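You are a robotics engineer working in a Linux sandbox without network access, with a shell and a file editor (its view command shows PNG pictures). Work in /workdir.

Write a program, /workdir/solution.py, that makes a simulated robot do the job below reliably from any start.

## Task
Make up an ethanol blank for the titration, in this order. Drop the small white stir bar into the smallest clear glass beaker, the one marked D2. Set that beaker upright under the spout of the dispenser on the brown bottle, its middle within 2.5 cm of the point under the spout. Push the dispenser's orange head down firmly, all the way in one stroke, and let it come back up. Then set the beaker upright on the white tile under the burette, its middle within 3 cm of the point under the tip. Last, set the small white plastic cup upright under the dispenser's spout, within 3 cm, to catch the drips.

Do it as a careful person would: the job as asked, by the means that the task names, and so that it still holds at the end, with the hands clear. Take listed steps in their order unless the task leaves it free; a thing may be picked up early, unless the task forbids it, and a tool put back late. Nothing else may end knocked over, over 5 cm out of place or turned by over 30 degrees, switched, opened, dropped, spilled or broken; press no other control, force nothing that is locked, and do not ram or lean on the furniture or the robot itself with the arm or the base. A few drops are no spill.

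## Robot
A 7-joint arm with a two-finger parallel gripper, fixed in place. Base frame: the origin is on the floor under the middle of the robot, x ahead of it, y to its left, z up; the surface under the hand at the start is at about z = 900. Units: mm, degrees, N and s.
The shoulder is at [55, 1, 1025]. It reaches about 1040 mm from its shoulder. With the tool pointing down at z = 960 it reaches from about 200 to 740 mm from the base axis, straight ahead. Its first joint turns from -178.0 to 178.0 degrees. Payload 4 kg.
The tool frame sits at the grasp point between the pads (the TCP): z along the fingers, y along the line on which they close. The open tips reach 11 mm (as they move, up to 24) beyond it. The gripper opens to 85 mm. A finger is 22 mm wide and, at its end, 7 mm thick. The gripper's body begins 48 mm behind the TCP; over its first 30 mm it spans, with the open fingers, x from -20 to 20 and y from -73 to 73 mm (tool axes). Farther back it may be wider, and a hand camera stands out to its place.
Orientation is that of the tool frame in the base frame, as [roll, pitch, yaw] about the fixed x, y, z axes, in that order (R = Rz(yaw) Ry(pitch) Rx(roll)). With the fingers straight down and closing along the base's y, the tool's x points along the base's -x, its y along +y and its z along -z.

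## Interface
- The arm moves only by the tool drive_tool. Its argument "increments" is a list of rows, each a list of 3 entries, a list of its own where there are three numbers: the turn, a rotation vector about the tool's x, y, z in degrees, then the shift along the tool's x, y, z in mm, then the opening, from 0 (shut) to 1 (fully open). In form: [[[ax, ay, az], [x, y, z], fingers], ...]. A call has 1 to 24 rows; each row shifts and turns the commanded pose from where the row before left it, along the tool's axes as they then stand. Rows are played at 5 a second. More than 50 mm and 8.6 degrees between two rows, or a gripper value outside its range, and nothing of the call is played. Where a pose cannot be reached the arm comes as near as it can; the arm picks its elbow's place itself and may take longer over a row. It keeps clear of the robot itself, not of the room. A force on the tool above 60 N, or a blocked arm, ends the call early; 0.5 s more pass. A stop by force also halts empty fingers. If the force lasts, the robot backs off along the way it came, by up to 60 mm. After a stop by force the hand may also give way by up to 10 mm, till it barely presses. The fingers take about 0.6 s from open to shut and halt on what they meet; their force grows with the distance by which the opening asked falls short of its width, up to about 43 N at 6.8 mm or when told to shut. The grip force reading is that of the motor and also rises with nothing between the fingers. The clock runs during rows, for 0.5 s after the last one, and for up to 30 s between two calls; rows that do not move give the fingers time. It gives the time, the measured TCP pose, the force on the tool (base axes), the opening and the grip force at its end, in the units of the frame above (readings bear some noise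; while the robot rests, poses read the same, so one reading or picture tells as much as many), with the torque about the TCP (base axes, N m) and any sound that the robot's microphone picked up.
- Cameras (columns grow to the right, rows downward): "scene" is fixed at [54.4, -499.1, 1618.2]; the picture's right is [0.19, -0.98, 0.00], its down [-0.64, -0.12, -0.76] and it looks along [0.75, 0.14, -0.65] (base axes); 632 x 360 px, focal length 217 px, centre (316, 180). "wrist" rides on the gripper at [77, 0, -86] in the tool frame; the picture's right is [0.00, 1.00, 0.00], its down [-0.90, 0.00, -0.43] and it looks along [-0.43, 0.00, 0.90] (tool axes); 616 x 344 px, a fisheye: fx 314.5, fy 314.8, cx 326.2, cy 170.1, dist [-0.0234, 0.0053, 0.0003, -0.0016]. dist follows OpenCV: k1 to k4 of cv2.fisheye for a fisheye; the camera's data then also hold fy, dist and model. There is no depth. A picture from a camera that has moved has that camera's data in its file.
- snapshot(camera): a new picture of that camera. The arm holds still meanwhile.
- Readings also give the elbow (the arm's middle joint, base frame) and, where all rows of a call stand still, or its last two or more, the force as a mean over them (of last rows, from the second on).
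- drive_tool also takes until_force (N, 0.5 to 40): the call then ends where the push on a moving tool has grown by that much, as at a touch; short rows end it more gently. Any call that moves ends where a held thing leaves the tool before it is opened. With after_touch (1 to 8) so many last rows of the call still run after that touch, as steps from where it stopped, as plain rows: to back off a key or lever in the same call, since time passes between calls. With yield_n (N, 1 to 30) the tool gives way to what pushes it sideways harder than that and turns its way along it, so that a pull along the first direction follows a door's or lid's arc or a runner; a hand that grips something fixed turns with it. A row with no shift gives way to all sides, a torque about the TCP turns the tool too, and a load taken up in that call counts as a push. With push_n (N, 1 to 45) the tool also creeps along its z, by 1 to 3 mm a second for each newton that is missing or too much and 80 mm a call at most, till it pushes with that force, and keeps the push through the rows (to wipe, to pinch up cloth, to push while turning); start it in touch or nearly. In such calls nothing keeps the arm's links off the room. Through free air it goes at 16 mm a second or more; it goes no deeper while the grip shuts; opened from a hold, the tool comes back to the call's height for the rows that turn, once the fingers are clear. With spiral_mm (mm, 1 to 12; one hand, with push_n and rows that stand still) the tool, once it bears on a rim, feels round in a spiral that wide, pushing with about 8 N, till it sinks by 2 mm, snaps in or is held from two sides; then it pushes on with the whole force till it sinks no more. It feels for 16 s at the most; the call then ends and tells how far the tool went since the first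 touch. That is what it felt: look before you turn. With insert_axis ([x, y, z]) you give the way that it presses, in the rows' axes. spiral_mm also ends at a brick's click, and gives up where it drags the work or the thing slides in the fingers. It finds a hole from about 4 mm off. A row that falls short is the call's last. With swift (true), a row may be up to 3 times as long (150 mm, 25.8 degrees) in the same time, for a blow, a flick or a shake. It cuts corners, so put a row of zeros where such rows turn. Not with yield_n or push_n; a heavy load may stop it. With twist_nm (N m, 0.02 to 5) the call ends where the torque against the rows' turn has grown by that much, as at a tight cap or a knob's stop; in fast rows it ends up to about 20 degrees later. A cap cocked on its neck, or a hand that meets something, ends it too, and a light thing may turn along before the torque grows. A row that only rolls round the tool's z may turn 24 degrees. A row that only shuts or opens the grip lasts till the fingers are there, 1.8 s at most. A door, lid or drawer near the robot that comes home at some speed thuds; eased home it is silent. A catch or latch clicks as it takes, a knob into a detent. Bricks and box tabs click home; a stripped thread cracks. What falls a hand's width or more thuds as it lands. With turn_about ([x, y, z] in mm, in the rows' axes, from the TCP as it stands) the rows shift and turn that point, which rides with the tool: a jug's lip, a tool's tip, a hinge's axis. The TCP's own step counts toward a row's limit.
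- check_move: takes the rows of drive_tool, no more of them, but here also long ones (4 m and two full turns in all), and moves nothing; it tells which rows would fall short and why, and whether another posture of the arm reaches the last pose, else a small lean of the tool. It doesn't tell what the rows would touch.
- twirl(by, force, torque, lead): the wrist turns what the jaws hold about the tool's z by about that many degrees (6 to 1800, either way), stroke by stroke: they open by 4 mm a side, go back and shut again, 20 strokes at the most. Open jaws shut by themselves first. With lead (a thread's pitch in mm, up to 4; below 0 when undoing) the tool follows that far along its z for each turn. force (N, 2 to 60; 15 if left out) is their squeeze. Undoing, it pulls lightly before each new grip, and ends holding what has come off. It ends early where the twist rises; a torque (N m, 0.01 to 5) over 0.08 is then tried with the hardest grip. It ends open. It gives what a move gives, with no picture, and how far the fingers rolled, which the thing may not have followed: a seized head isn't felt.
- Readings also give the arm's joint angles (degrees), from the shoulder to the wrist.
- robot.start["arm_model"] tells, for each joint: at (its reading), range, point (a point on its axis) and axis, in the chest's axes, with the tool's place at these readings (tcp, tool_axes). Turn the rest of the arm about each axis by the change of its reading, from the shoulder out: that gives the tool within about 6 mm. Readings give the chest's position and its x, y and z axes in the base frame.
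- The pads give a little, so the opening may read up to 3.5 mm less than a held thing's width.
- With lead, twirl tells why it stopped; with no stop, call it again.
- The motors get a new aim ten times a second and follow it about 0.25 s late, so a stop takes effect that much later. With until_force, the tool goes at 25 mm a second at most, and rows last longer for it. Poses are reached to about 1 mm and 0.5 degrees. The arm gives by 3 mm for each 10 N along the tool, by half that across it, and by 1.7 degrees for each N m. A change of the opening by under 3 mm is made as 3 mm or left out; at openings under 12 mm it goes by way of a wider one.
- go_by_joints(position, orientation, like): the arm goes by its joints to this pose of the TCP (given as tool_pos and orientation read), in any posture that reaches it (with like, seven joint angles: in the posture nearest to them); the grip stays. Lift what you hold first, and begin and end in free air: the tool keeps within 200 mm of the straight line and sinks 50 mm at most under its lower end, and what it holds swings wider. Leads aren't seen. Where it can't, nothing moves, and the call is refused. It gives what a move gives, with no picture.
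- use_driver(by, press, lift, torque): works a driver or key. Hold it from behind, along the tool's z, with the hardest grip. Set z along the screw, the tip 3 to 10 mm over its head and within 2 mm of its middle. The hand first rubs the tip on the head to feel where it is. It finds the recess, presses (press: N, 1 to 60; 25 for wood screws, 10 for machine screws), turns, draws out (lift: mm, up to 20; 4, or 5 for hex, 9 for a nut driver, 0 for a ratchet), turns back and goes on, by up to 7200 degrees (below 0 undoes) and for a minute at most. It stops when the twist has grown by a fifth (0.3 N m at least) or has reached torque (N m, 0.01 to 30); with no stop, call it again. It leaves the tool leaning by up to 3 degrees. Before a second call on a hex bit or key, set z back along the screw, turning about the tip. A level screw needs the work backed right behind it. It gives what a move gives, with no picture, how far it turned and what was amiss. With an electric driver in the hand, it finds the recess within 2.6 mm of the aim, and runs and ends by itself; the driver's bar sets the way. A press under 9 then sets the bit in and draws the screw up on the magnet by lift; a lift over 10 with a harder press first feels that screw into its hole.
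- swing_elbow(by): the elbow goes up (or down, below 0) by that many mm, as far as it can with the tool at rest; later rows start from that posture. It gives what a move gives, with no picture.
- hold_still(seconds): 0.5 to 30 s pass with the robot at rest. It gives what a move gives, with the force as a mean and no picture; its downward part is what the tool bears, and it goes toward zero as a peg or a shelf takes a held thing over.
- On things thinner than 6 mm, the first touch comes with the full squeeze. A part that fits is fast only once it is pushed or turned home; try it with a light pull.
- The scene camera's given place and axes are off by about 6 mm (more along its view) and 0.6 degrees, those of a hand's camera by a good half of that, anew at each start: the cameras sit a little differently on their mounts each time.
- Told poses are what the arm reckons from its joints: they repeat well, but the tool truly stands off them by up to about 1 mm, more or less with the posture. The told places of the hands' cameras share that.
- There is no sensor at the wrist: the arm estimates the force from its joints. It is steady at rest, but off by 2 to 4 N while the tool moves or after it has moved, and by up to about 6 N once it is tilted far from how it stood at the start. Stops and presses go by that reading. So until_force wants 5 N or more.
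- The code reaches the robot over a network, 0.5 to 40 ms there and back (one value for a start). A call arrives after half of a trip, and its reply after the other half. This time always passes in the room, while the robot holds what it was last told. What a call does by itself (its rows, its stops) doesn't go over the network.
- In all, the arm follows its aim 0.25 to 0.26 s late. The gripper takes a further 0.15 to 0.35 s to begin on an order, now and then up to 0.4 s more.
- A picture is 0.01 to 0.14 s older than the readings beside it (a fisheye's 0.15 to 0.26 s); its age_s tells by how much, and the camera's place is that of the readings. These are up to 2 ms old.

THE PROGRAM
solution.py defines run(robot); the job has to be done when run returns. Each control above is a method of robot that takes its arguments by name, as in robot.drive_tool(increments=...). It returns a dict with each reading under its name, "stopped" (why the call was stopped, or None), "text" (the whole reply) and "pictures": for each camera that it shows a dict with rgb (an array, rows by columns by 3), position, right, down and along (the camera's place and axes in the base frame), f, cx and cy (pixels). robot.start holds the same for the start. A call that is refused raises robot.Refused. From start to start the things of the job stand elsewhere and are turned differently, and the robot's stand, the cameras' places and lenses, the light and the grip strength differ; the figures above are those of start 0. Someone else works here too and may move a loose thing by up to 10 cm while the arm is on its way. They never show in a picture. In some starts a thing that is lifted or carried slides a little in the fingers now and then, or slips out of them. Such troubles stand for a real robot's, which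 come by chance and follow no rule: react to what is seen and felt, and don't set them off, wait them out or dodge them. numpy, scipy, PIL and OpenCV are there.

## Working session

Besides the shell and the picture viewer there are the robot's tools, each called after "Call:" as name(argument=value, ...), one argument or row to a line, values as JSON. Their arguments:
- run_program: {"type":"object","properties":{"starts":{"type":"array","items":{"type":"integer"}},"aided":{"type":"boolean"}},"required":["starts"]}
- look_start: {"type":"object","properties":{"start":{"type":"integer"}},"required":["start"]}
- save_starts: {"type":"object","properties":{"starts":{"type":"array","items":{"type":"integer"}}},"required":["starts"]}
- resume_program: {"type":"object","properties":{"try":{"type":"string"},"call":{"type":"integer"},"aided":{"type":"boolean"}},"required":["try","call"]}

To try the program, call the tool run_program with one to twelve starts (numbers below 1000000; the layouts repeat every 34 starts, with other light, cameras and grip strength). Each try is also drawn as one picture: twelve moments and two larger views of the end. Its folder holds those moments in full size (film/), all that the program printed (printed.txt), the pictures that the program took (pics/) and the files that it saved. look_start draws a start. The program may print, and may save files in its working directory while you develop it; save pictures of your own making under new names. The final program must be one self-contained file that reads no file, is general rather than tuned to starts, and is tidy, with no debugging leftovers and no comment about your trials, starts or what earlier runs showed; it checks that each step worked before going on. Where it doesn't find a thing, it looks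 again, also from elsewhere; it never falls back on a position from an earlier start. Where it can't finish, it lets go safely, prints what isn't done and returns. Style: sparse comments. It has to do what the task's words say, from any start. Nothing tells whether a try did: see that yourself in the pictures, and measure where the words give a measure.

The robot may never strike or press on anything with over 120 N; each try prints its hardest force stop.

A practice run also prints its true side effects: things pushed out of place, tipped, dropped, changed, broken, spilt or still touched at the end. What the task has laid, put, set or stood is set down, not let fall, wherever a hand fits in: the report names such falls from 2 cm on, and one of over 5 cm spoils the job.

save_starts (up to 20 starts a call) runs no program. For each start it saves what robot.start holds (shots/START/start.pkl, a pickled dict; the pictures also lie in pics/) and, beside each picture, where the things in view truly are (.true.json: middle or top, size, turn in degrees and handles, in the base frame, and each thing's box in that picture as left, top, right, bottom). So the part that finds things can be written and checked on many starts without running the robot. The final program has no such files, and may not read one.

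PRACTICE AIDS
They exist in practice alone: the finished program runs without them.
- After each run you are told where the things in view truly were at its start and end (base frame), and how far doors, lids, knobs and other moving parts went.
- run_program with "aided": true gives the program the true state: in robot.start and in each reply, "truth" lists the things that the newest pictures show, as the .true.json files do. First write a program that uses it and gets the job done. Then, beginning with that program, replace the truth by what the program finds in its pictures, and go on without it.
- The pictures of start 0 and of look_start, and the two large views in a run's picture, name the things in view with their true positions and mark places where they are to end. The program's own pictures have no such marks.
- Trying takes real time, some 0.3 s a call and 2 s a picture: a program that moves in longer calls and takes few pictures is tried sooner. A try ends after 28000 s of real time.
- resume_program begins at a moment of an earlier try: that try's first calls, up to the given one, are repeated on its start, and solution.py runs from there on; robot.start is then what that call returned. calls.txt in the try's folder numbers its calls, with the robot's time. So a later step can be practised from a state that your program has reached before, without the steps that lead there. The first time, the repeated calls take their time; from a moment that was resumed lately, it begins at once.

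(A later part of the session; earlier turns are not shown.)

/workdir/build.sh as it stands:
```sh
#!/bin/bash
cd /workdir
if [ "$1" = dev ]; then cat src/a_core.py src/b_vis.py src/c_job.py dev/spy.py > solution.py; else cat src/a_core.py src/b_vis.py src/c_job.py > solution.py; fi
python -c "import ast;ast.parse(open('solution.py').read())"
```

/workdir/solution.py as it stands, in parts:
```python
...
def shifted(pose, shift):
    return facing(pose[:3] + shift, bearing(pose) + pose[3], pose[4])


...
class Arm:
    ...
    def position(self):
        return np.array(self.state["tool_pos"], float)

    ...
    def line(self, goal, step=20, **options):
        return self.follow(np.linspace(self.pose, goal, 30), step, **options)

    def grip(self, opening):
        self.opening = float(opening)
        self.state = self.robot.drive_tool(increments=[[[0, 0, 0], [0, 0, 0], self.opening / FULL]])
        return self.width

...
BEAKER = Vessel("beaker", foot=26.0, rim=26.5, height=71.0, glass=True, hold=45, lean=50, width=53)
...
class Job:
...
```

```bash
cd /workdir && cat > dev/inject.py <<'E'

_lower, _follow, _count = Job.lower_bar, Arm.follow, {"bar": 0, "slid": 0}
def _lower_bar(self):
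    _count["bar"] += 1
    if _count["bar"] == 1:
        print("=== inject: bar lost")
        self.arm.line(shifted(self.arm.pose, 0.3 * np.append(self.places[BEAKER][:2] - self.arm.position[:2], 0)), 20)
        self.arm.grip(14); self.arm.grip(0)
    if _count["bar"] == 2:
        print("=== inject: no way to the beaker")
        self.arm.line(shifted(self.arm.pose, 0.2 * np.append(self.places[BEAKER][:2] - self.arm.position[:2], 0)), 20)
        return False
    return _lower(self)
Job.lower_bar = _lower_bar
_slid = Job.slid
def _slid2(self):
    _count["slid"] += 1
    if self.held is BEAKER and _count["slid"] in (2, 9):
        print("=== inject: beaker lost")
        self.arm.grip(60); self.arm.grip(44.5)
    return _slid(self)
Job.slid = _slid2
E
./build.sh dev; cat dev/inject.py >> solution.py
```

```text
(no output)
```

Call:
run_program(
  starts=[96,97,98,99],
  aided=true,
)

```text
start 96: the program ran to its end; ended at 581 s after 434 calls; force stops 0; side effects: none; picture: runs/027_start96/film.png
truly, at the start (base frame, mm): stir bar middle [248.0, 313.0, 905.0], turned 92.0 degrees; beaker middle [324.0, 100.0, 936.0], turned -66.0 degrees; dispenser filling spot top [545.0, 170.0, 900.0], turned -90.0 degrees; dispenser piston middle [680.0, 170.0, 1207.0], slid to -0.0 (shut 0.0, open 25.0); burette tile top [570.0, -120.0, 912.0], turned -90.0 degrees; sample cup middle [205.0, -90.0, 923.0], turned -96.0 degrees; burette stopcock middle [543.0, -120.0, 1137.0], turned to -0.0 degrees (shut 0.0, open 90.0); bottle-top dispenser middle [644.0, 170.0, 1030.0], turned -90.0 degrees; conical flask middle [310.0, -50.0, 970.0], turned -90.0 degrees; bottle cap middle [580.0, 370.0, 1021.0], turned -90.0 degrees; media bottle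 middle [580.0, 370.0, 965.0], turned -90.0 degrees; measuring cylinder middle [450.0, 390.0, 1000.0], turned -90.0 degrees; bottle cap middle [730.0, 370.0, 1021.0], turned -90.0 degrees; media bottle middle [730.0, 370.0, 965.0], turned -90.0 degrees; bottle cap middle [560.0, 510.0, 1059.0], turned -90.0 degrees
truly, at the end (base frame, mm): stir bar middle [568.0, -117.0, 921.0], turned 52.0 degrees; beaker middle [574.0, -121.0, 948.0], turned -89.0 degrees; dispenser filling spot top [545.0, 170.0, 900.0], turned -90.0 degrees; dispenser piston middle [680.0, 170.0, 1207.0], slid to -0.0 (shut 0.0, open 25.0); burette tile top [570.0, -120.0, 912.0], turned -90.0 degrees; sample cup middle [548.0, 170.0, 923.0], turned -84.0 degrees; burette stopcock middle [543.0, -120.0, 1137.0], turned to -0.0 degrees (shut 0.0, open 90.0); conical flask middle [310.0, -50.0, 970.0], turned -90.0 degrees; bottle-top dispenser middle [644.0, 170.0, 1030.0], turned -90.0 degrees
truly, parts that move: dispenser piston slides from 0 (shut) to 25 (open) mm: -0 at the start, -0 to 25 on the way, -0 at the end; burette stopcock turns from 0 (shut) to 90 (open) degrees: -0 at the start, -0 to -0 on the way, -0 at the end; spray bottle trigger turns from 0 (shut) to 20 (open) degrees: -0 at the start, -0 to -0 on the way, -0 at the end; ultrasonic bath time dial turns from 0 (shut) to 90 (open) degrees: 0 at the start, 0 to 0 on the way, 0 at the end
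Done. | pics 106 calls 434 wall 578

start 97: the program ran to its end; ended at 464 s after 393 calls; force stops 0; side effects: dispense beaker tipped; picture: runs/027_start97/film.png
truly, at the start (base frame, mm): stir bar middle [554.0, 279.0, 905.0], turned -80.0 degrees; beaker middle [455.0, 94.0, 936.0], turned -64.0 degrees; dispenser filling spot top [576.0, -194.0, 900.0], turned -135.0 degrees; dispenser piston middle [672.0, -290.0, 1207.0], slid to -0.0 (shut 0.0, open 25.0); burette tile top [389.0, -417.0, 912.0], turned -135.0 degrees; sample cup middle [277.0, -20.0, 923.0], turned -101.0 degrees; conical flask middle [255.0, -184.0, 970.0], turned -135.0 degrees; measuring cylinder middle [665.0, 28.0, 1000.0], turned -135.0 degrees; burette stopcock middle [370.0, -398.0, 1137.0], turned to -0.0 degrees (shut 0.0, open 90.0); bottle cap middle [742.0, -78.0, 1021.0], turned -135.0 degrees; bottle-top dispenser middle [646.0, -265.0, 1030.0], turned -135.0 degrees; media bottle middle [742.0, -78.0, 965.0], turned -135.0 degrees
truly, at the end (base frame, mm): stir bar middle [437.0, 85.0, 909.0], turned 133.0 degrees; beaker middle [437.0, 88.0, 926.0], turned -134.0 degrees; dispenser filling spot top [576.0, -194.0, 900.0], turned -135.0 degrees; dispenser piston middle [672.0, -290.0, 1207.0], slid to -0.0 (shut 0.0, open 25.0); burette tile top [389.0, -417.0, 912.0], turned -135.0 degrees; sample cup middle [277.0, -20.0, 923.0], turned -101.0 degrees; fume hood light switch middle [654.0, 519.0, 1260.0], turned to -0.0 degrees (shut 0.0, open 90.0); fume hood fan switch middle [654.0, 519.0, 1370.0], turned to -0.0 degrees (shut 0.0, open 90.0)
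truly, parts that move: dispenser piston slides from 0 (shut) to 25 (open) mm: -0 at the start, -0 to -0 on the way, -0 at the end; burette stopcock turns from 0 (shut) to 90 (open) degrees: -0 at the start, -0 to -0 on the way, -0 at the end; fume hood light switch turns from 0 (shut) to 90 (open) degrees: -0 at the start, -0 to -0 on the way, -0 at the end; fume hood fan switch turns from 0 (shut) to 90 (open) degrees: -0 at the start, -0 to -0 on the way, -0 at the end; titration top drawer slides from 0 (shut) to 380 (open) mm: 0 at the start, 0 to 0 on the way, 0 at the end; titration second drawer slides from 0 (shut) to 380 (open) mm: 0 at the start, 0 to 0 on the way, 0 at the end
Stopped: the beaker is not to be found standing upright. Not done: set the beaker under the spout; push the dispenser's head; set the beaker on the tile; set the cup under the spout; see that both sti | pics 107 calls 393 wall 468

start 98: the program ran to its end; ended at 586 s after 441 calls; force stops 0; side effects: none; picture: runs/027_start98/film.png
truly, at the start (base frame, mm): stir bar middle [226.0, 483.0, 905.0], turned 101.0 degrees; beaker middle [260.0, 322.0, 936.0], turned 4.0 degrees; dispenser filling spot top [495.0, 220.0, 900.0], turned -90.0 degrees; dispenser piston middle [630.0, 220.0, 1207.0], slid to -0.0 (shut 0.0, open 25.0); burette tile top [520.0, -70.0, 912.0], turned -90.0 degrees; sample cup middle [171.0, 301.0, 923.0], turned 150.0 degrees; burette stopcock middle [493.0, -70.0, 1137.0], turned to -0.0 degrees (shut 0.0, open 90.0); conical flask middle [260.0, 0.0, 970.0], turned -90.0 degrees; bottle-top dispenser middle [594.0, 220.0, 1030.0], turned -90.0 degrees; bottle cap middle [530.0, 420.0, 1021.0], turned -90.0 degrees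; measuring cylinder middle [400.0, 440.0, 1000.0], turned -90.0 degrees
truly, at the end (base frame, mm): stir bar middle [526.0, -65.0, 921.0], turned -60.0 degrees; beaker middle [521.0, -69.0, 948.0], turned -91.0 degrees; dispenser filling spot top [495.0, 220.0, 900.0], turned -90.0 degrees; dispenser piston middle [630.0, 220.0, 1207.0], slid to -0.0 (shut 0.0, open 25.0); burette tile top [520.0, -70.0, 912.0], turned -90.0 degrees; sample cup middle [498.0, 221.0, 923.0], turned 132.0 degrees; burette stopcock middle [493.0, -70.0, 1137.0], turned to -0.0 degrees (shut 0.0, open 90.0); conical flask middle [260.0, 0.0, 970.0], turned -90.0 degrees; bottle-top dispenser middle [594.0, 220.0, 1030.0], turned -90.0 degrees
truly, parts that move: dispenser piston slides from 0 (shut) to 25 (open) mm: -0 at the start, -0 to 25 on the way, -0 at the end; burette stopcock turns from 0 (shut) to 90 (open) degrees: -0 at the start, -0 to -0 on the way, -0 at the end; ultrasonic bath time dial turns from 0 (shut) to 90 (open) degrees: 0 at the start, 0 to 0 on the way, 0 at the end; spray bottle trigger turns from 0 (shut) to 20 (open) degrees: -0 at the start, -0 to -0 on the way, -0 at the end; titration top drawer slides from 0 (shut) to 380 (open) mm: 0 at the start, 0 to 0 on the way, 0 at the end; titration second drawer slides from 0 (shut) to 380 (open) mm: 0 at the start, 0 to 0 on the way, 0 at the end
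Done. | pics 100 calls 441 wall 581

start 99: the program ran to its end; ended at 543 s after 424 calls; force stops 0; side effects: none; picture: runs/027_start99/film.png
truly, at the start (base frame, mm): stir bar middle [274.0, 263.0, 905.0], turned 108.0 degrees; beaker middle [284.0, 185.0, 936.0], turned -68.0 degrees; dispenser filling spot top [595.0, -30.0, 900.0], turned -90.0 degrees; dispenser piston middle [730.0, -30.0, 1207.0], slid to -0.0 (shut 0.0, open 25.0); burette tile top [620.0, -320.0, 912.0], turned -90.0 degrees; sample cup middle [362.0, -348.0, 923.0], turned 21.0 degrees; measuring cylinder middle [500.0, 190.0, 1000.0], turned -90.0 degrees; conical flask middle [360.0, -250.0, 970.0], turned -90.0 degrees; bottle cap middle [630.0, 170.0, 1021.0], turned -90.0 degrees; media bottle middle [630.0, 170.0, 965.0], turned -90.0 degrees; burette stopcock middle [593.0, -320.0, 1137.0], turned to -0.0 degrees (shut 0.0, open 90.0); bottle-top dispenser middle [694.0, -30.0, 1030.0], turned -90.0 degrees; bottle cap middle [610.0, 310.0, 1059.0], turned -90.0 degrees; media bottle middle [610.0, 310.0, 984.0], turned -90.0 degrees
truly, at the end (base frame, mm): stir bar middle [621.0, -320.0, 921.0], turned 6.0 degrees; beaker middle [623.0, -318.0, 948.0], turned -169.0 degrees; dispenser filling spot top [595.0, -30.0, 900.0], turned -90.0 degrees; dispenser piston middle [730.0, -30.0, 1207.0], slid to -0.0 (shut 0.0, open 25.0); burette tile top [620.0, -320.0, 912.0], turned -90.0 degrees; sample cup middle [600.0, -28.0, 923.0], turned 51.0 degrees; measuring cylinder middle [500.0, 190.0, 1000.0], turned -90.0 degrees; conical flask middle [360.0, -250.0, 970.0], turned -90.0 degrees; bottle cap middle [630.0, 170.0, 1021.0],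 turned -90.0 degrees; burette stopcock middle [593.0, -320.0, 1137.0], turned to -0.0 degrees (shut 0.0, open 90.0); media bottle middle [630.0, 170.0, 965.0], turned -90.0 degrees; bottle cap middle [610.0, 310.0, 1059.0], turned -90.0 degrees; bottle-top dispenser middle [694.0, -30.0, 1030.0], turned -90.0 degrees
truly, parts that move: dispenser piston slides from 0 (shut) to 25 (open) mm: -0 at the start, -0 to 25 on the way, -0 at the end; burette stopcock turns from 0 (shut) to 90 (open) degrees: -0 at the start, -0 to -0 on the way, -0 at the end; titration top drawer slides from 0 (shut) to 380 (open) mm: 0 at the start, 0 to 0 on the way, 0 at the end; titration second drawer slides from 0 (shut) to 380 (open) mm: 0 at the start, 0 to 0 on the way, 0 at the end; spray bottle trigger turns from 0 (shut) to 20 (open) degrees: -0 at the start, -0 to -0 on the way, -0 at the end; ultrasonic bath time dial turns from 0 (shut) to 90 (open) degrees: 0 at the start, 0 to 0 on the way, 0 at the end
Done. | pics 99 calls 424 wall 639
```

```bash
cd /workdir && python dev/sum.py 027 | cut -c1-200; for s in 96 97 98 99; do echo "--- $s"; grep -A4 "=== inject" runs/027_start$s/log.txt | grep "===\|~" | cut -c1-110; done
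```

```text
027_start96 Done. | pics 105 q1 -76 98 q3 -85 83 sw 10
      p23 lower_bar = False
      p27 bar_is_in = False
      #111 survey -10
      #193 put_bar_back
      #249 p64 slid = slid   (27, 0) 
      #318 p78 slid = slid   (39, 0) 
      p88 not stayed
027_start97 Stopped: the beaker is not to be found standing upright. Not done: set the beaker under th | pics 106 q1 -39 142 q3 -32 152 sw 9
      p23 lower_bar = False
      p27 bar_is_in = False
      #112 survey -10
      #120 unfold
      #198 put_bar_back
      #253 p63 slid = lost   (6, 0) 
      #264 survey -10
      #327 survey -5
027_start98 Done. | pics 99 q1 -31 146 q3 -36 132 sw 5
      p24 lower_bar = False
      p28 bar_is_in = False
      #134 put_bar_back
      #176 set_aside beaker
      #187 p44 slid = slid   (12, 0) 
      #198 set_aside beaker
      #211 p48 slid = slid   (30, 0) 
      #222 set_aside beaker
      #271 p61 slid = slid   (24, 0) 
      #291 unfold
      #367 set_aside cup
027_start99 Done. | pics 98 q1 -86 87 q3 -73 51 sw 5
      #72 set_aside beaker [273.9, 266.4, 900.0, 109.0]
      #87 p25 slid = slid   (27, 0) 
      p26 pick_bar = False
      p29 lower_bar = False
      p33 bar_is_in = False
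      #139 set_aside beaker [284.9, 233.3, 900.0, 109.0]
      p40 pick_bar = False
      #180 put_bar_back
      #239 p56 slid = slid   (27, 0) 
      p77 not stayed
      #376 p88 slid = slid   (6, -24) 
      #376 right -24
--- 96
=== inject: bar lost
     ~ stir bar [269.0, 248.0, 1005.0] tilt 1 yaw 94.0 rel [  0.  -0. -20.]
     ~ stir bar [268.0, 262.0, 905.0] tilt 26 yaw 92.0 rel [  -1.   13. -120.]
=== inject: no way to the beaker
     ~ stir bar [278.0, 230.0, 1007.0] tilt 35 yaw 92.0 rel [ -0.   0. -20.]
=== inject: beaker lost
     ~ stir bar [385.0, 122.0, 909.0] tilt 18 yaw 58.0 rel [  7.   4. -63.]
     ~ beaker [384.0, 118.0, 936.0] tilt 0 yaw -74.0 rel [  6.   0. -36.]
=== inject: beaker lost
     ~ stir bar [514.0, 64.0, 909.0] tilt 77 yaw 70.0 rel [ -6.   0. -76.]
     ~ beaker [519.0, 63.0, 936.0] tilt 0 yaw -69.0 rel [ -2.  -1. -49.]
--- 97
=== inject: bar lost
     ~ stir bar [526.0, 225.0, 1006.0] tilt 0 yaw -79.0 rel [ -0.   2. -20.]
     ~ stir bar [527.0, 225.0, 905.0] tilt 0 yaw -79.0 rel [   1.    2. -120.]
=== inject: no way to the beaker
     ~ stir bar [512.0, 199.0, 1005.0] tilt 0 yaw -77.0 rel [  0.  -0. -21.]
=== inject: beaker lost
     ~ stir bar [440.0, 88.0, 909.0] tilt 140 yaw 133.0 rel [-37.  46. -63.]
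     ~ beaker [437.0, 88.0, 926.0] tilt 89 yaw -133.0 rel [-40.  46. -46.]
--- 98
=== inject: bar lost
     ~ stir bar [235.0, 434.0, 1006.0] tilt 1 yaw 103.0 rel [ -0.   0. -21.]
     ~ stir bar [235.0, 434.0, 906.0] tilt 3 yaw 103.0 rel [  -0.    0. -120.]
=== inject: no way to the beaker
     ~ stir bar [239.0, 411.0, 1005.0] tilt 3 yaw 105.0 rel [ -0.   2. -21.]
=== inject: beaker lost
     ~ stir bar [261.0, 310.0, 909.0] tilt 95 yaw 27.0 rel [ -1.  -9. -64.]
     ~ beaker [261.0, 316.0, 936.0] tilt 0 yaw 0.0 rel [ -1.  -3. -37.]
=== inject: beaker lost
     ~ stir bar [397.0, 268.0, 909.0] tilt 21 yaw -48.0 rel [  8.   3. -62.]
     ~ beaker [395.0, 264.0, 936.0] tilt 0 yaw -76.0 rel [  6.  -1. -35.]
--- 99
=== inject: beaker lost
     ~ beaker [318.0, 164.0, 936.0] tilt 0 yaw -75.0 rel [ -2.   5. -36.]
     ~ beaker [317.0, 163.0, 936.0] tilt 0 yaw -74.0 rel [ -3.   4. -36.]
=== inject: bar lost
     ~ stir bar [286.0, 233.0, 1005.0] tilt 1 yaw 109.0 rel [  0.  -1. -20.]
     ~ stir bar [286.0, 232.0, 905.0] tilt 3 yaw 109.0 rel [   0.   -2. -120.]
=== inject: no way to the beaker
     ~ stir bar [293.0, 206.0, 1006.0] tilt 1 yaw 124.0 rel [  1.  -1. -20.]
=== inject: beaker lost
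     ~ stir bar [509.0, 11.0, 909.0] tilt 0 yaw 36.0 rel [ -3.  -0. -63.]
     ~ beaker [512.0, 15.0, 936.0] tilt 0 yaw -139.0 rel [ -0.   4. -36.]
```

```bash
cd /workdir && ls && ls runs | tail -8 && wc -l src/*.py && cat build.sh && cat src/a_core.py
```

```text
build.sh
dev
pics
runs
shots
solution.py
src
start0
026_start92
026_start93
026_start94
026_start95
027_start96
027_start97
027_start98
027_start99
  303 src/a_core.py
  457 src/b_vis.py
  497 src/c_job.py
 1257 total
#!/bin/bash
cd /workdir
if [ "$1" = dev ]; then cat src/a_core.py src/b_vis.py src/c_job.py dev/spy.py > solution.py; else cat src/a_core.py src/b_vis.py src/c_job.py > solution.py; fi
python -c "import ast;ast.parse(open('solution.py').read())"
"""Makes up an ethanol blank: stir bar into the beaker, one stroke of ethanol, beaker to the tile, cup to the spout."""
import copy
from itertools import combinations, product

import cv2
import numpy as np
from scipy import ndimage
from scipy.spatial.transform import Rotation

BENCH, TILE = 900.0, 12.0
UP = np.array([0.0, 0.0, 1.0])
SHOULDER = np.array([60.0, 0.0, 1025.0])
UPPER_ARM, FOREARM, HAND = 421.0, 314.0, 310.0
HOME = np.array([340.0, 0.0, 1200.0, 180.0, 0.0])
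FULL = 85.0


class Failed(Exception):
    pass


def heading(degrees):
    a = np.radians(degrees)
    return np.stack([np.cos(a), np.sin(a), np.zeros_like(a)], -1)


def bearing(p, origin=SHOULDER):
    return np.degrees(np.arctan2(p[..., 1] - origin[1], p[..., 0] - origin[0]))


def unit(v):
    return v / (np.linalg.norm(v, axis=-1, keepdims=True) + 1e-9)


def dot(a, b):
    return (a * b).sum(-1)


def apart(a, b):
    return np.linalg.norm(np.asarray(a)[..., :2] - np.asarray(b)[..., :2], axis=-1)


def first(option):
    return option[0]


def lattice(*ranges):
    return np.stack(np.meshgrid(*ranges, indexing="ij"), -1).reshape(-1, len(ranges))


def spread(span, step):
    return step * np.arange(-(span // step), span // step + 1)


# ---------------------------------------------------------------- hand and clearance
# A pose is (x, y, z, swing, lean). The fingers close on a level line and lean away from the
# camera by `lean`, towards the compass direction `swing`, counted from the arm's outward line.

def axes(pose):
    ahead = heading(bearing(pose) + pose[..., 3])
    lean = np.radians(pose[..., 4])[..., None]
    z = ahead * np.sin(lean) - UP * np.cos(lean)
    x = -ahead * np.cos(lean) - UP * np.sin(lean)
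    return np.stack([x, np.cross(z, x), z], -1)


def facing(point, direction, lean):
    point = np.asarray(point, float)
    return np.array([*point, (direction - bearing(point)) % 360, lean])


def shifted(pose, shift):
    return facing(pose[:3] + shift, bearing(pose) + pose[3], pose[4])


def backed(pose, distance):
    return shifted(pose, -distance * axes(pose)[:, 2])


def tip_reach(opening):
    return np.interp(opening, [25, 51, 64, 85], [24, 20.5, 17, 11])


def hand_spheres(opening):
    half, tip = opening / 2, tip_reach(opening)
    knee, knuckle = np.array([half + 22, tip - 51]), np.array([60 + opening / 14, -69 - opening / 4])
    outline = [(half + 6, tip - back, 4) for back in (7, 20, 34)]
    outline += [(*(knee + (knuckle - knee) * s), 8) for s in np.linspace(0, 1, 5)]
    fingers = [(sx * x, sy * y, z, 7) for y, z, x in outline for sx in (-1, 1) for sy in (-1, 1)]
    body = [(0, -20, -74, 25), (0, 20, -74, 25), (0, 0, -120, 41), (0, 0, -155, 41), (0, 0, -195, 42),
            (0, 0, -235, 45), (0, 0, -275, 50), (0, 0, -HAND, 62)]
    box = [(-44, y, z, 14) for y in (-7, 7) for z in (-97, -115)]
    cameras = [(81, 0, -103, 21), (55, 0, -115, 12), (56, -29, -158, 22), (56, 29, -158, 22)]
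    return np.array(fingers + body + box + cameras, float)


def arm_margins(pose, frame):
    """Room left to the limits of the elbow-up arm (about mm), and points on its forearm."""
    x, z = frame[..., 0], frame[..., 2]
    reach = pose[..., :3] - HAND * z - SHOULDER
    span = np.linalg.norm(reach, axis=-1)
    side = unit(np.cross(UP, reach))
    cosine = np.clip((UPPER_ARM ** 2 + span ** 2 - FOREARM ** 2) / (2 * UPPER_ARM * span), -1, 1)[..., None]
    elbow = UPPER_ARM * (unit(reach) * cosine + np.cross(unit(reach), side) * np.sqrt(1 - cosine ** 2))
    fore = unit(reach - elbow)
    hinge = unit(np.cross(fore, z))
    bend = np.degrees(np.arccos(np.clip(dot(fore, z), -1, 1)))
    twist = np.degrees(np.arccos(np.clip(dot(hinge, side), -1, 1)))
    roll = np.degrees(np.arccos(np.clip(dot(np.cross(z, hinge), x), -1, 1)))
    outward = dot(reach, heading(bearing(pose)))
    margins = [span - 235, 745 - span, 3 * (119 - bend), 2.5 * (bend - 5), 1.5 * (172 - twist),
               1.5 * (172 - roll), np.linalg.norm(reach[..., :2], axis=-1) - 40, outward + 90]
    forearm = [SHOULDER + reach - back * fore for back in (80, 180, FOREARM)]
    return np.stack(margins, -1), np.stack(forearm, -2)


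def crowding(margins):
    return ((np.maximum(40 - margins, 0) / 15) ** 2 + np.maximum(10 - margins, 0) * 3).sum(-1)


def column_gaps(centres, radii, columns):
    """Least gap between the spheres and upright cylinders (x, y, radius, bottom, top)."""
    gaps = []
    for x, y, radius, bottom, top in np.array(columns, np.float32):
        out = np.sqrt((centres[..., 0] - x) ** 2 + (centres[..., 1] - y) ** 2) - radius
        over = np.maximum(bottom - centres[..., 2], centres[..., 2] - top)
        outside = np.sqrt(np.maximum(out, 0) ** 2 + np.maximum(over, 0) ** 2)
        gaps.append((outside + np.minimum(np.maximum(out, over), 0) - radii).min(-1))
    return np.min(gaps, 0)


class Room:
    """What the arm has to keep clear of."""
    BODY = [(*SHOULDER[:2], 55, 700, 1090), (-60, 165, 40, 700, 1500), (-60, 165, 100, 1480, 1700)]
    OWN = 10  # so many margins, the first, concern the robot alone

    def __init__(self):
        self.solids = {}
        self.ground = None

    def margins(self, pose, spheres, skip=None, laden=False):
        frame = axes(pose)
        limits, forearm = arm_margins(pose, frame)
        centres = pose[..., None, :3] + np.swapaxes(frame @ spheres[:, :3].T, -1, -2)
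        centres = np.concatenate([centres, forearm], -2).astype(np.float32)
        radii = np.concatenate([spheres[:, 3], [52] * 3]).astype(np.float32)
        gaps = [column_gaps(centres[..., :-1, :], radii[:-1], self.BODY),
                column_gaps(centres[..., -1:, :], radii[-1:], self.BODY) + 60]
        gaps += [column_gaps(centres, radii, columns) for name, columns in self.solids.items() if name != skip]
        gaps.append((self.ground.gap(centres) - radii).min(-1) if self.ground else np.full_like(gaps[0], 99))
        if laden:
            gaps.append(self.ground.inset(pose) + 20)
        return np.concatenate([limits, np.stack(gaps, -1)], -1)

    def judge(self, poses, spheres, skip=None):
        """How cramped these poses are, and their least gap to the things in the room."""
        margins = self.margins(np.array(poses), spheres, skip).min(0)
        return crowding(margins), margins[self.OWN:].min()

    def route(self, start, goal, spheres, skip=None, laden=False, level=False):
        """A short, roomy path of poses, and how much nearer than is safe it comes to anything."""
        rng = np.random.default_rng(0)
        weight = np.array([1, 1, 1, 2.0, 3.0])
        scatter = np.array([90, 90, 0, 50, 0] if level else [90, 90, 80, 40, 15], float)
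        ends = self.margins(np.array([start, goal]), spheres, skip, laden).min(0)

        def paths(vias, steps):
            knots = np.concatenate([np.broadcast_to(start, (len(vias), 1, 5)), vias,
                                    np.broadcast_to(goal, (len(vias), 1, 5))], 1)
            knots[..., 2] = np.maximum(knots[..., 2], min(start[2], goal[2]))
            knots[..., 3] = np.clip(knots[..., 3], 0, 360)
            s = np.linspace(0, 1, steps, endpoint=False)[:, None]
            legs = knots[:, :-1, None] * (1 - s) + knots[:, 1:, None] * s
            return np.concatenate([legs.reshape(len(vias), -1, 5), knots[:, -1:]], 1)

        def costs(path):
            lengths = np.linalg.norm(np.diff(path, axis=1) * weight, axis=-1)
            rate = 1 + crowding(self.margins((path[:, 1:] + path[:, :-1]) / 2, spheres, skip, laden))
            return (lengths * rate).sum(1) + (lengths ** 2).sum(1) / 60

        def lack(path, wanted):
            return np.maximum(np.minimum(wanted, ends - 3) - self.margins(path, spheres, skip, laden).min(0), 0)

        straight = start + (goal - start) * np.array([[0.25], [0.5], [0.75]])
        best = paths(straight[None], 30)[0]
        for boldness, wanted in ((1.0, 35), (1.5, 15), (2.0, 15), (1.2, 8), (2.5, 8)):
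            if not lack(best, wanted).any():
                break
            mean, sway, elite = straight, np.tile(scatter * boldness, (3, 1)), straight[None]
            for _ in range(14):
                noise = rng.normal(size=(90, 3, 5)) * 0.75 + rng.normal(size=(90, 1, 5)) * 0.65
                vias = np.concatenate([elite, mean + sway * noise])
                elite = vias[np.argsort(costs(paths(vias, 8)))[:10]]
                mean, sway = elite.mean(0), 0.7 * elite.std(0) + 0.3 * sway
            best = min(paths(elite[:1], 30)[0], best, key=lambda path: round(lack(path, 15).sum()))
        return best, lack(best, 2)[self.OWN:].max()


# ---------------------------------------------------------------- arm

class Arm:
    def __init__(self, robot):
        self.robot = robot
        self.state = robot.start
        self.opening = FULL

    @property
    def position(self):
        return np.array(self.state["tool_pos"], float)

    @property
    def frame(self):
        return Rotation.from_euler("xyz", self.state["orientation"], degrees=True).as_matrix()

    @property
    def pose(self):
        _, y, z = self.frame.T
        ahead = np.cross(y, UP)
        return facing(self.position, bearing(ahead, (0, 0)), np.degrees(np.arctan2(z @ ahead, -z[2])))

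    @property
    def width(self):
        return self.state["opening"]

    @property
    def upward_force(self):
        return self.state["contact_force"][2]

    @property
    def wound(self):
        base, _, upper_arm = self.state["joint angles"][:3]
        return abs(base) > 135 or abs(upper_arm) > 100

    def unfold(self):
        """Bring the arm into the elbow-up posture that all planning assumes."""
        for home in HOME[:3] + [(0, 0, 0), (40, 0, 30), (-20, -60, 0), (20, 60, 50)]:
            count = int(np.linalg.norm(home - self.position) / 30) + 1
            self.play(np.linspace(self.position, home, count + 1)[1:], [self.frame] * count)
            self.state = self.robot.swing_elbow(by=300)
            try:
                self.state = self.robot.go_by_joints(position=home.tolist(), orientation=[180, 0, 0],
                                                     like=[0, -3, 0, 82, 0, 102, 0])
                return
            except self.robot.Refused:
                continue
        raise Failed("the arm does not get into its working posture")

    def play(self, points, frames, **options):
        """One call, with a row for each waypoint; returns why it was stopped, if it was."""
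        point, frame, rows = self.position, self.frame, []
        for next_point, next_frame in zip(points, frames):
            turn = Rotation.from_matrix(frame.T @ next_frame).as_rotvec(degrees=True)
            turn *= min(1, 8.5 / (np.linalg.norm(turn) + 1e-9))
            shift = frame.T @ (next_point - point)
            shift *= min(1, 49 / (np.linalg.norm(shift) + 1e-9))
            rows.append([turn.tolist(), shift.tolist(), self.opening / FULL])
            point, frame = point + frame @ shift, frame @ Rotation.from_rotvec(turn, degrees=True).as_matrix()
        self.state = self.robot.drive_tool(increments=rows, **options)
        return self.state["stopped"]

    def follow(self, path, step, rows=10, watch=None, **options):
        """Follow the poses, some rows at a time; returns what kept it from the end, if anything."""
        frames = axes(path)
        turns = np.degrees(Rotation.from_matrix(np.swapaxes(frames[:-1], 1, 2) @ frames[1:]).magnitude())
        shifts = np.linalg.norm(np.diff(path[:, :3], axis=0), axis=1)
        effort = np.cumsum(np.append(0, np.maximum(shifts / step, turns / min(7.5, 2 + step / 5)) + 1e-6))
        marks = np.linspace(0, effort[-1], int(np.ceil(effort[-1])) + 1)[1:]
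        poses = np.column_stack([np.interp(marks, effort, column) for column in path.T])
        for leg in np.array_split(poses, -(-len(poses) // rows)):
            for retry in (False, True):
                stopped = self.play(leg[:, :3], axes(leg), **options)
                if stopped:
                    return stopped
                turn = np.degrees(Rotation.from_matrix(self.frame.T @ axes(leg[-1])).magnitude())
                short = np.linalg.norm(self.position - leg[-1, :3]) > 7 or turn > 5
                elbow = arm_margins(self.pose, self.frame)[1][-1]
                if short or self.state["elbow"][2] < elbow[2] - 25:
                    self.state = self.robot.swing_elbow(by=300)
                if not short:
                    break
                if retry:
                    return "out of reach"
                leg = leg[np.argmin(np.linalg.norm(leg - self.pose, axis=1)):]
            trouble = watch and watch()
            if trouble:
                return trouble
        return None

    def shift(self, step, count):
        """Equal rows in one call, however far the hand lags behind them."""
        return self.play(self.position + np.outer(np.arange(1, count + 1), step), [self.frame] * count)

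    def line(self, goal, step=20, **options):
        return self.follow(np.linspace(self.pose, goal, 30), step, **options)

    def grip(self, opening):
        self.opening = float(opening)
        self.state = self.robot.drive_tool(increments=[[[0, 0, 0], [0, 0, 0], self.opening / FULL]])
        return self.width

    def picture(self):
        self.state = self.robot.hold_still(seconds=0.5)
        return self.robot.snapshot(camera="wrist")["pictures"]["wrist"]
```

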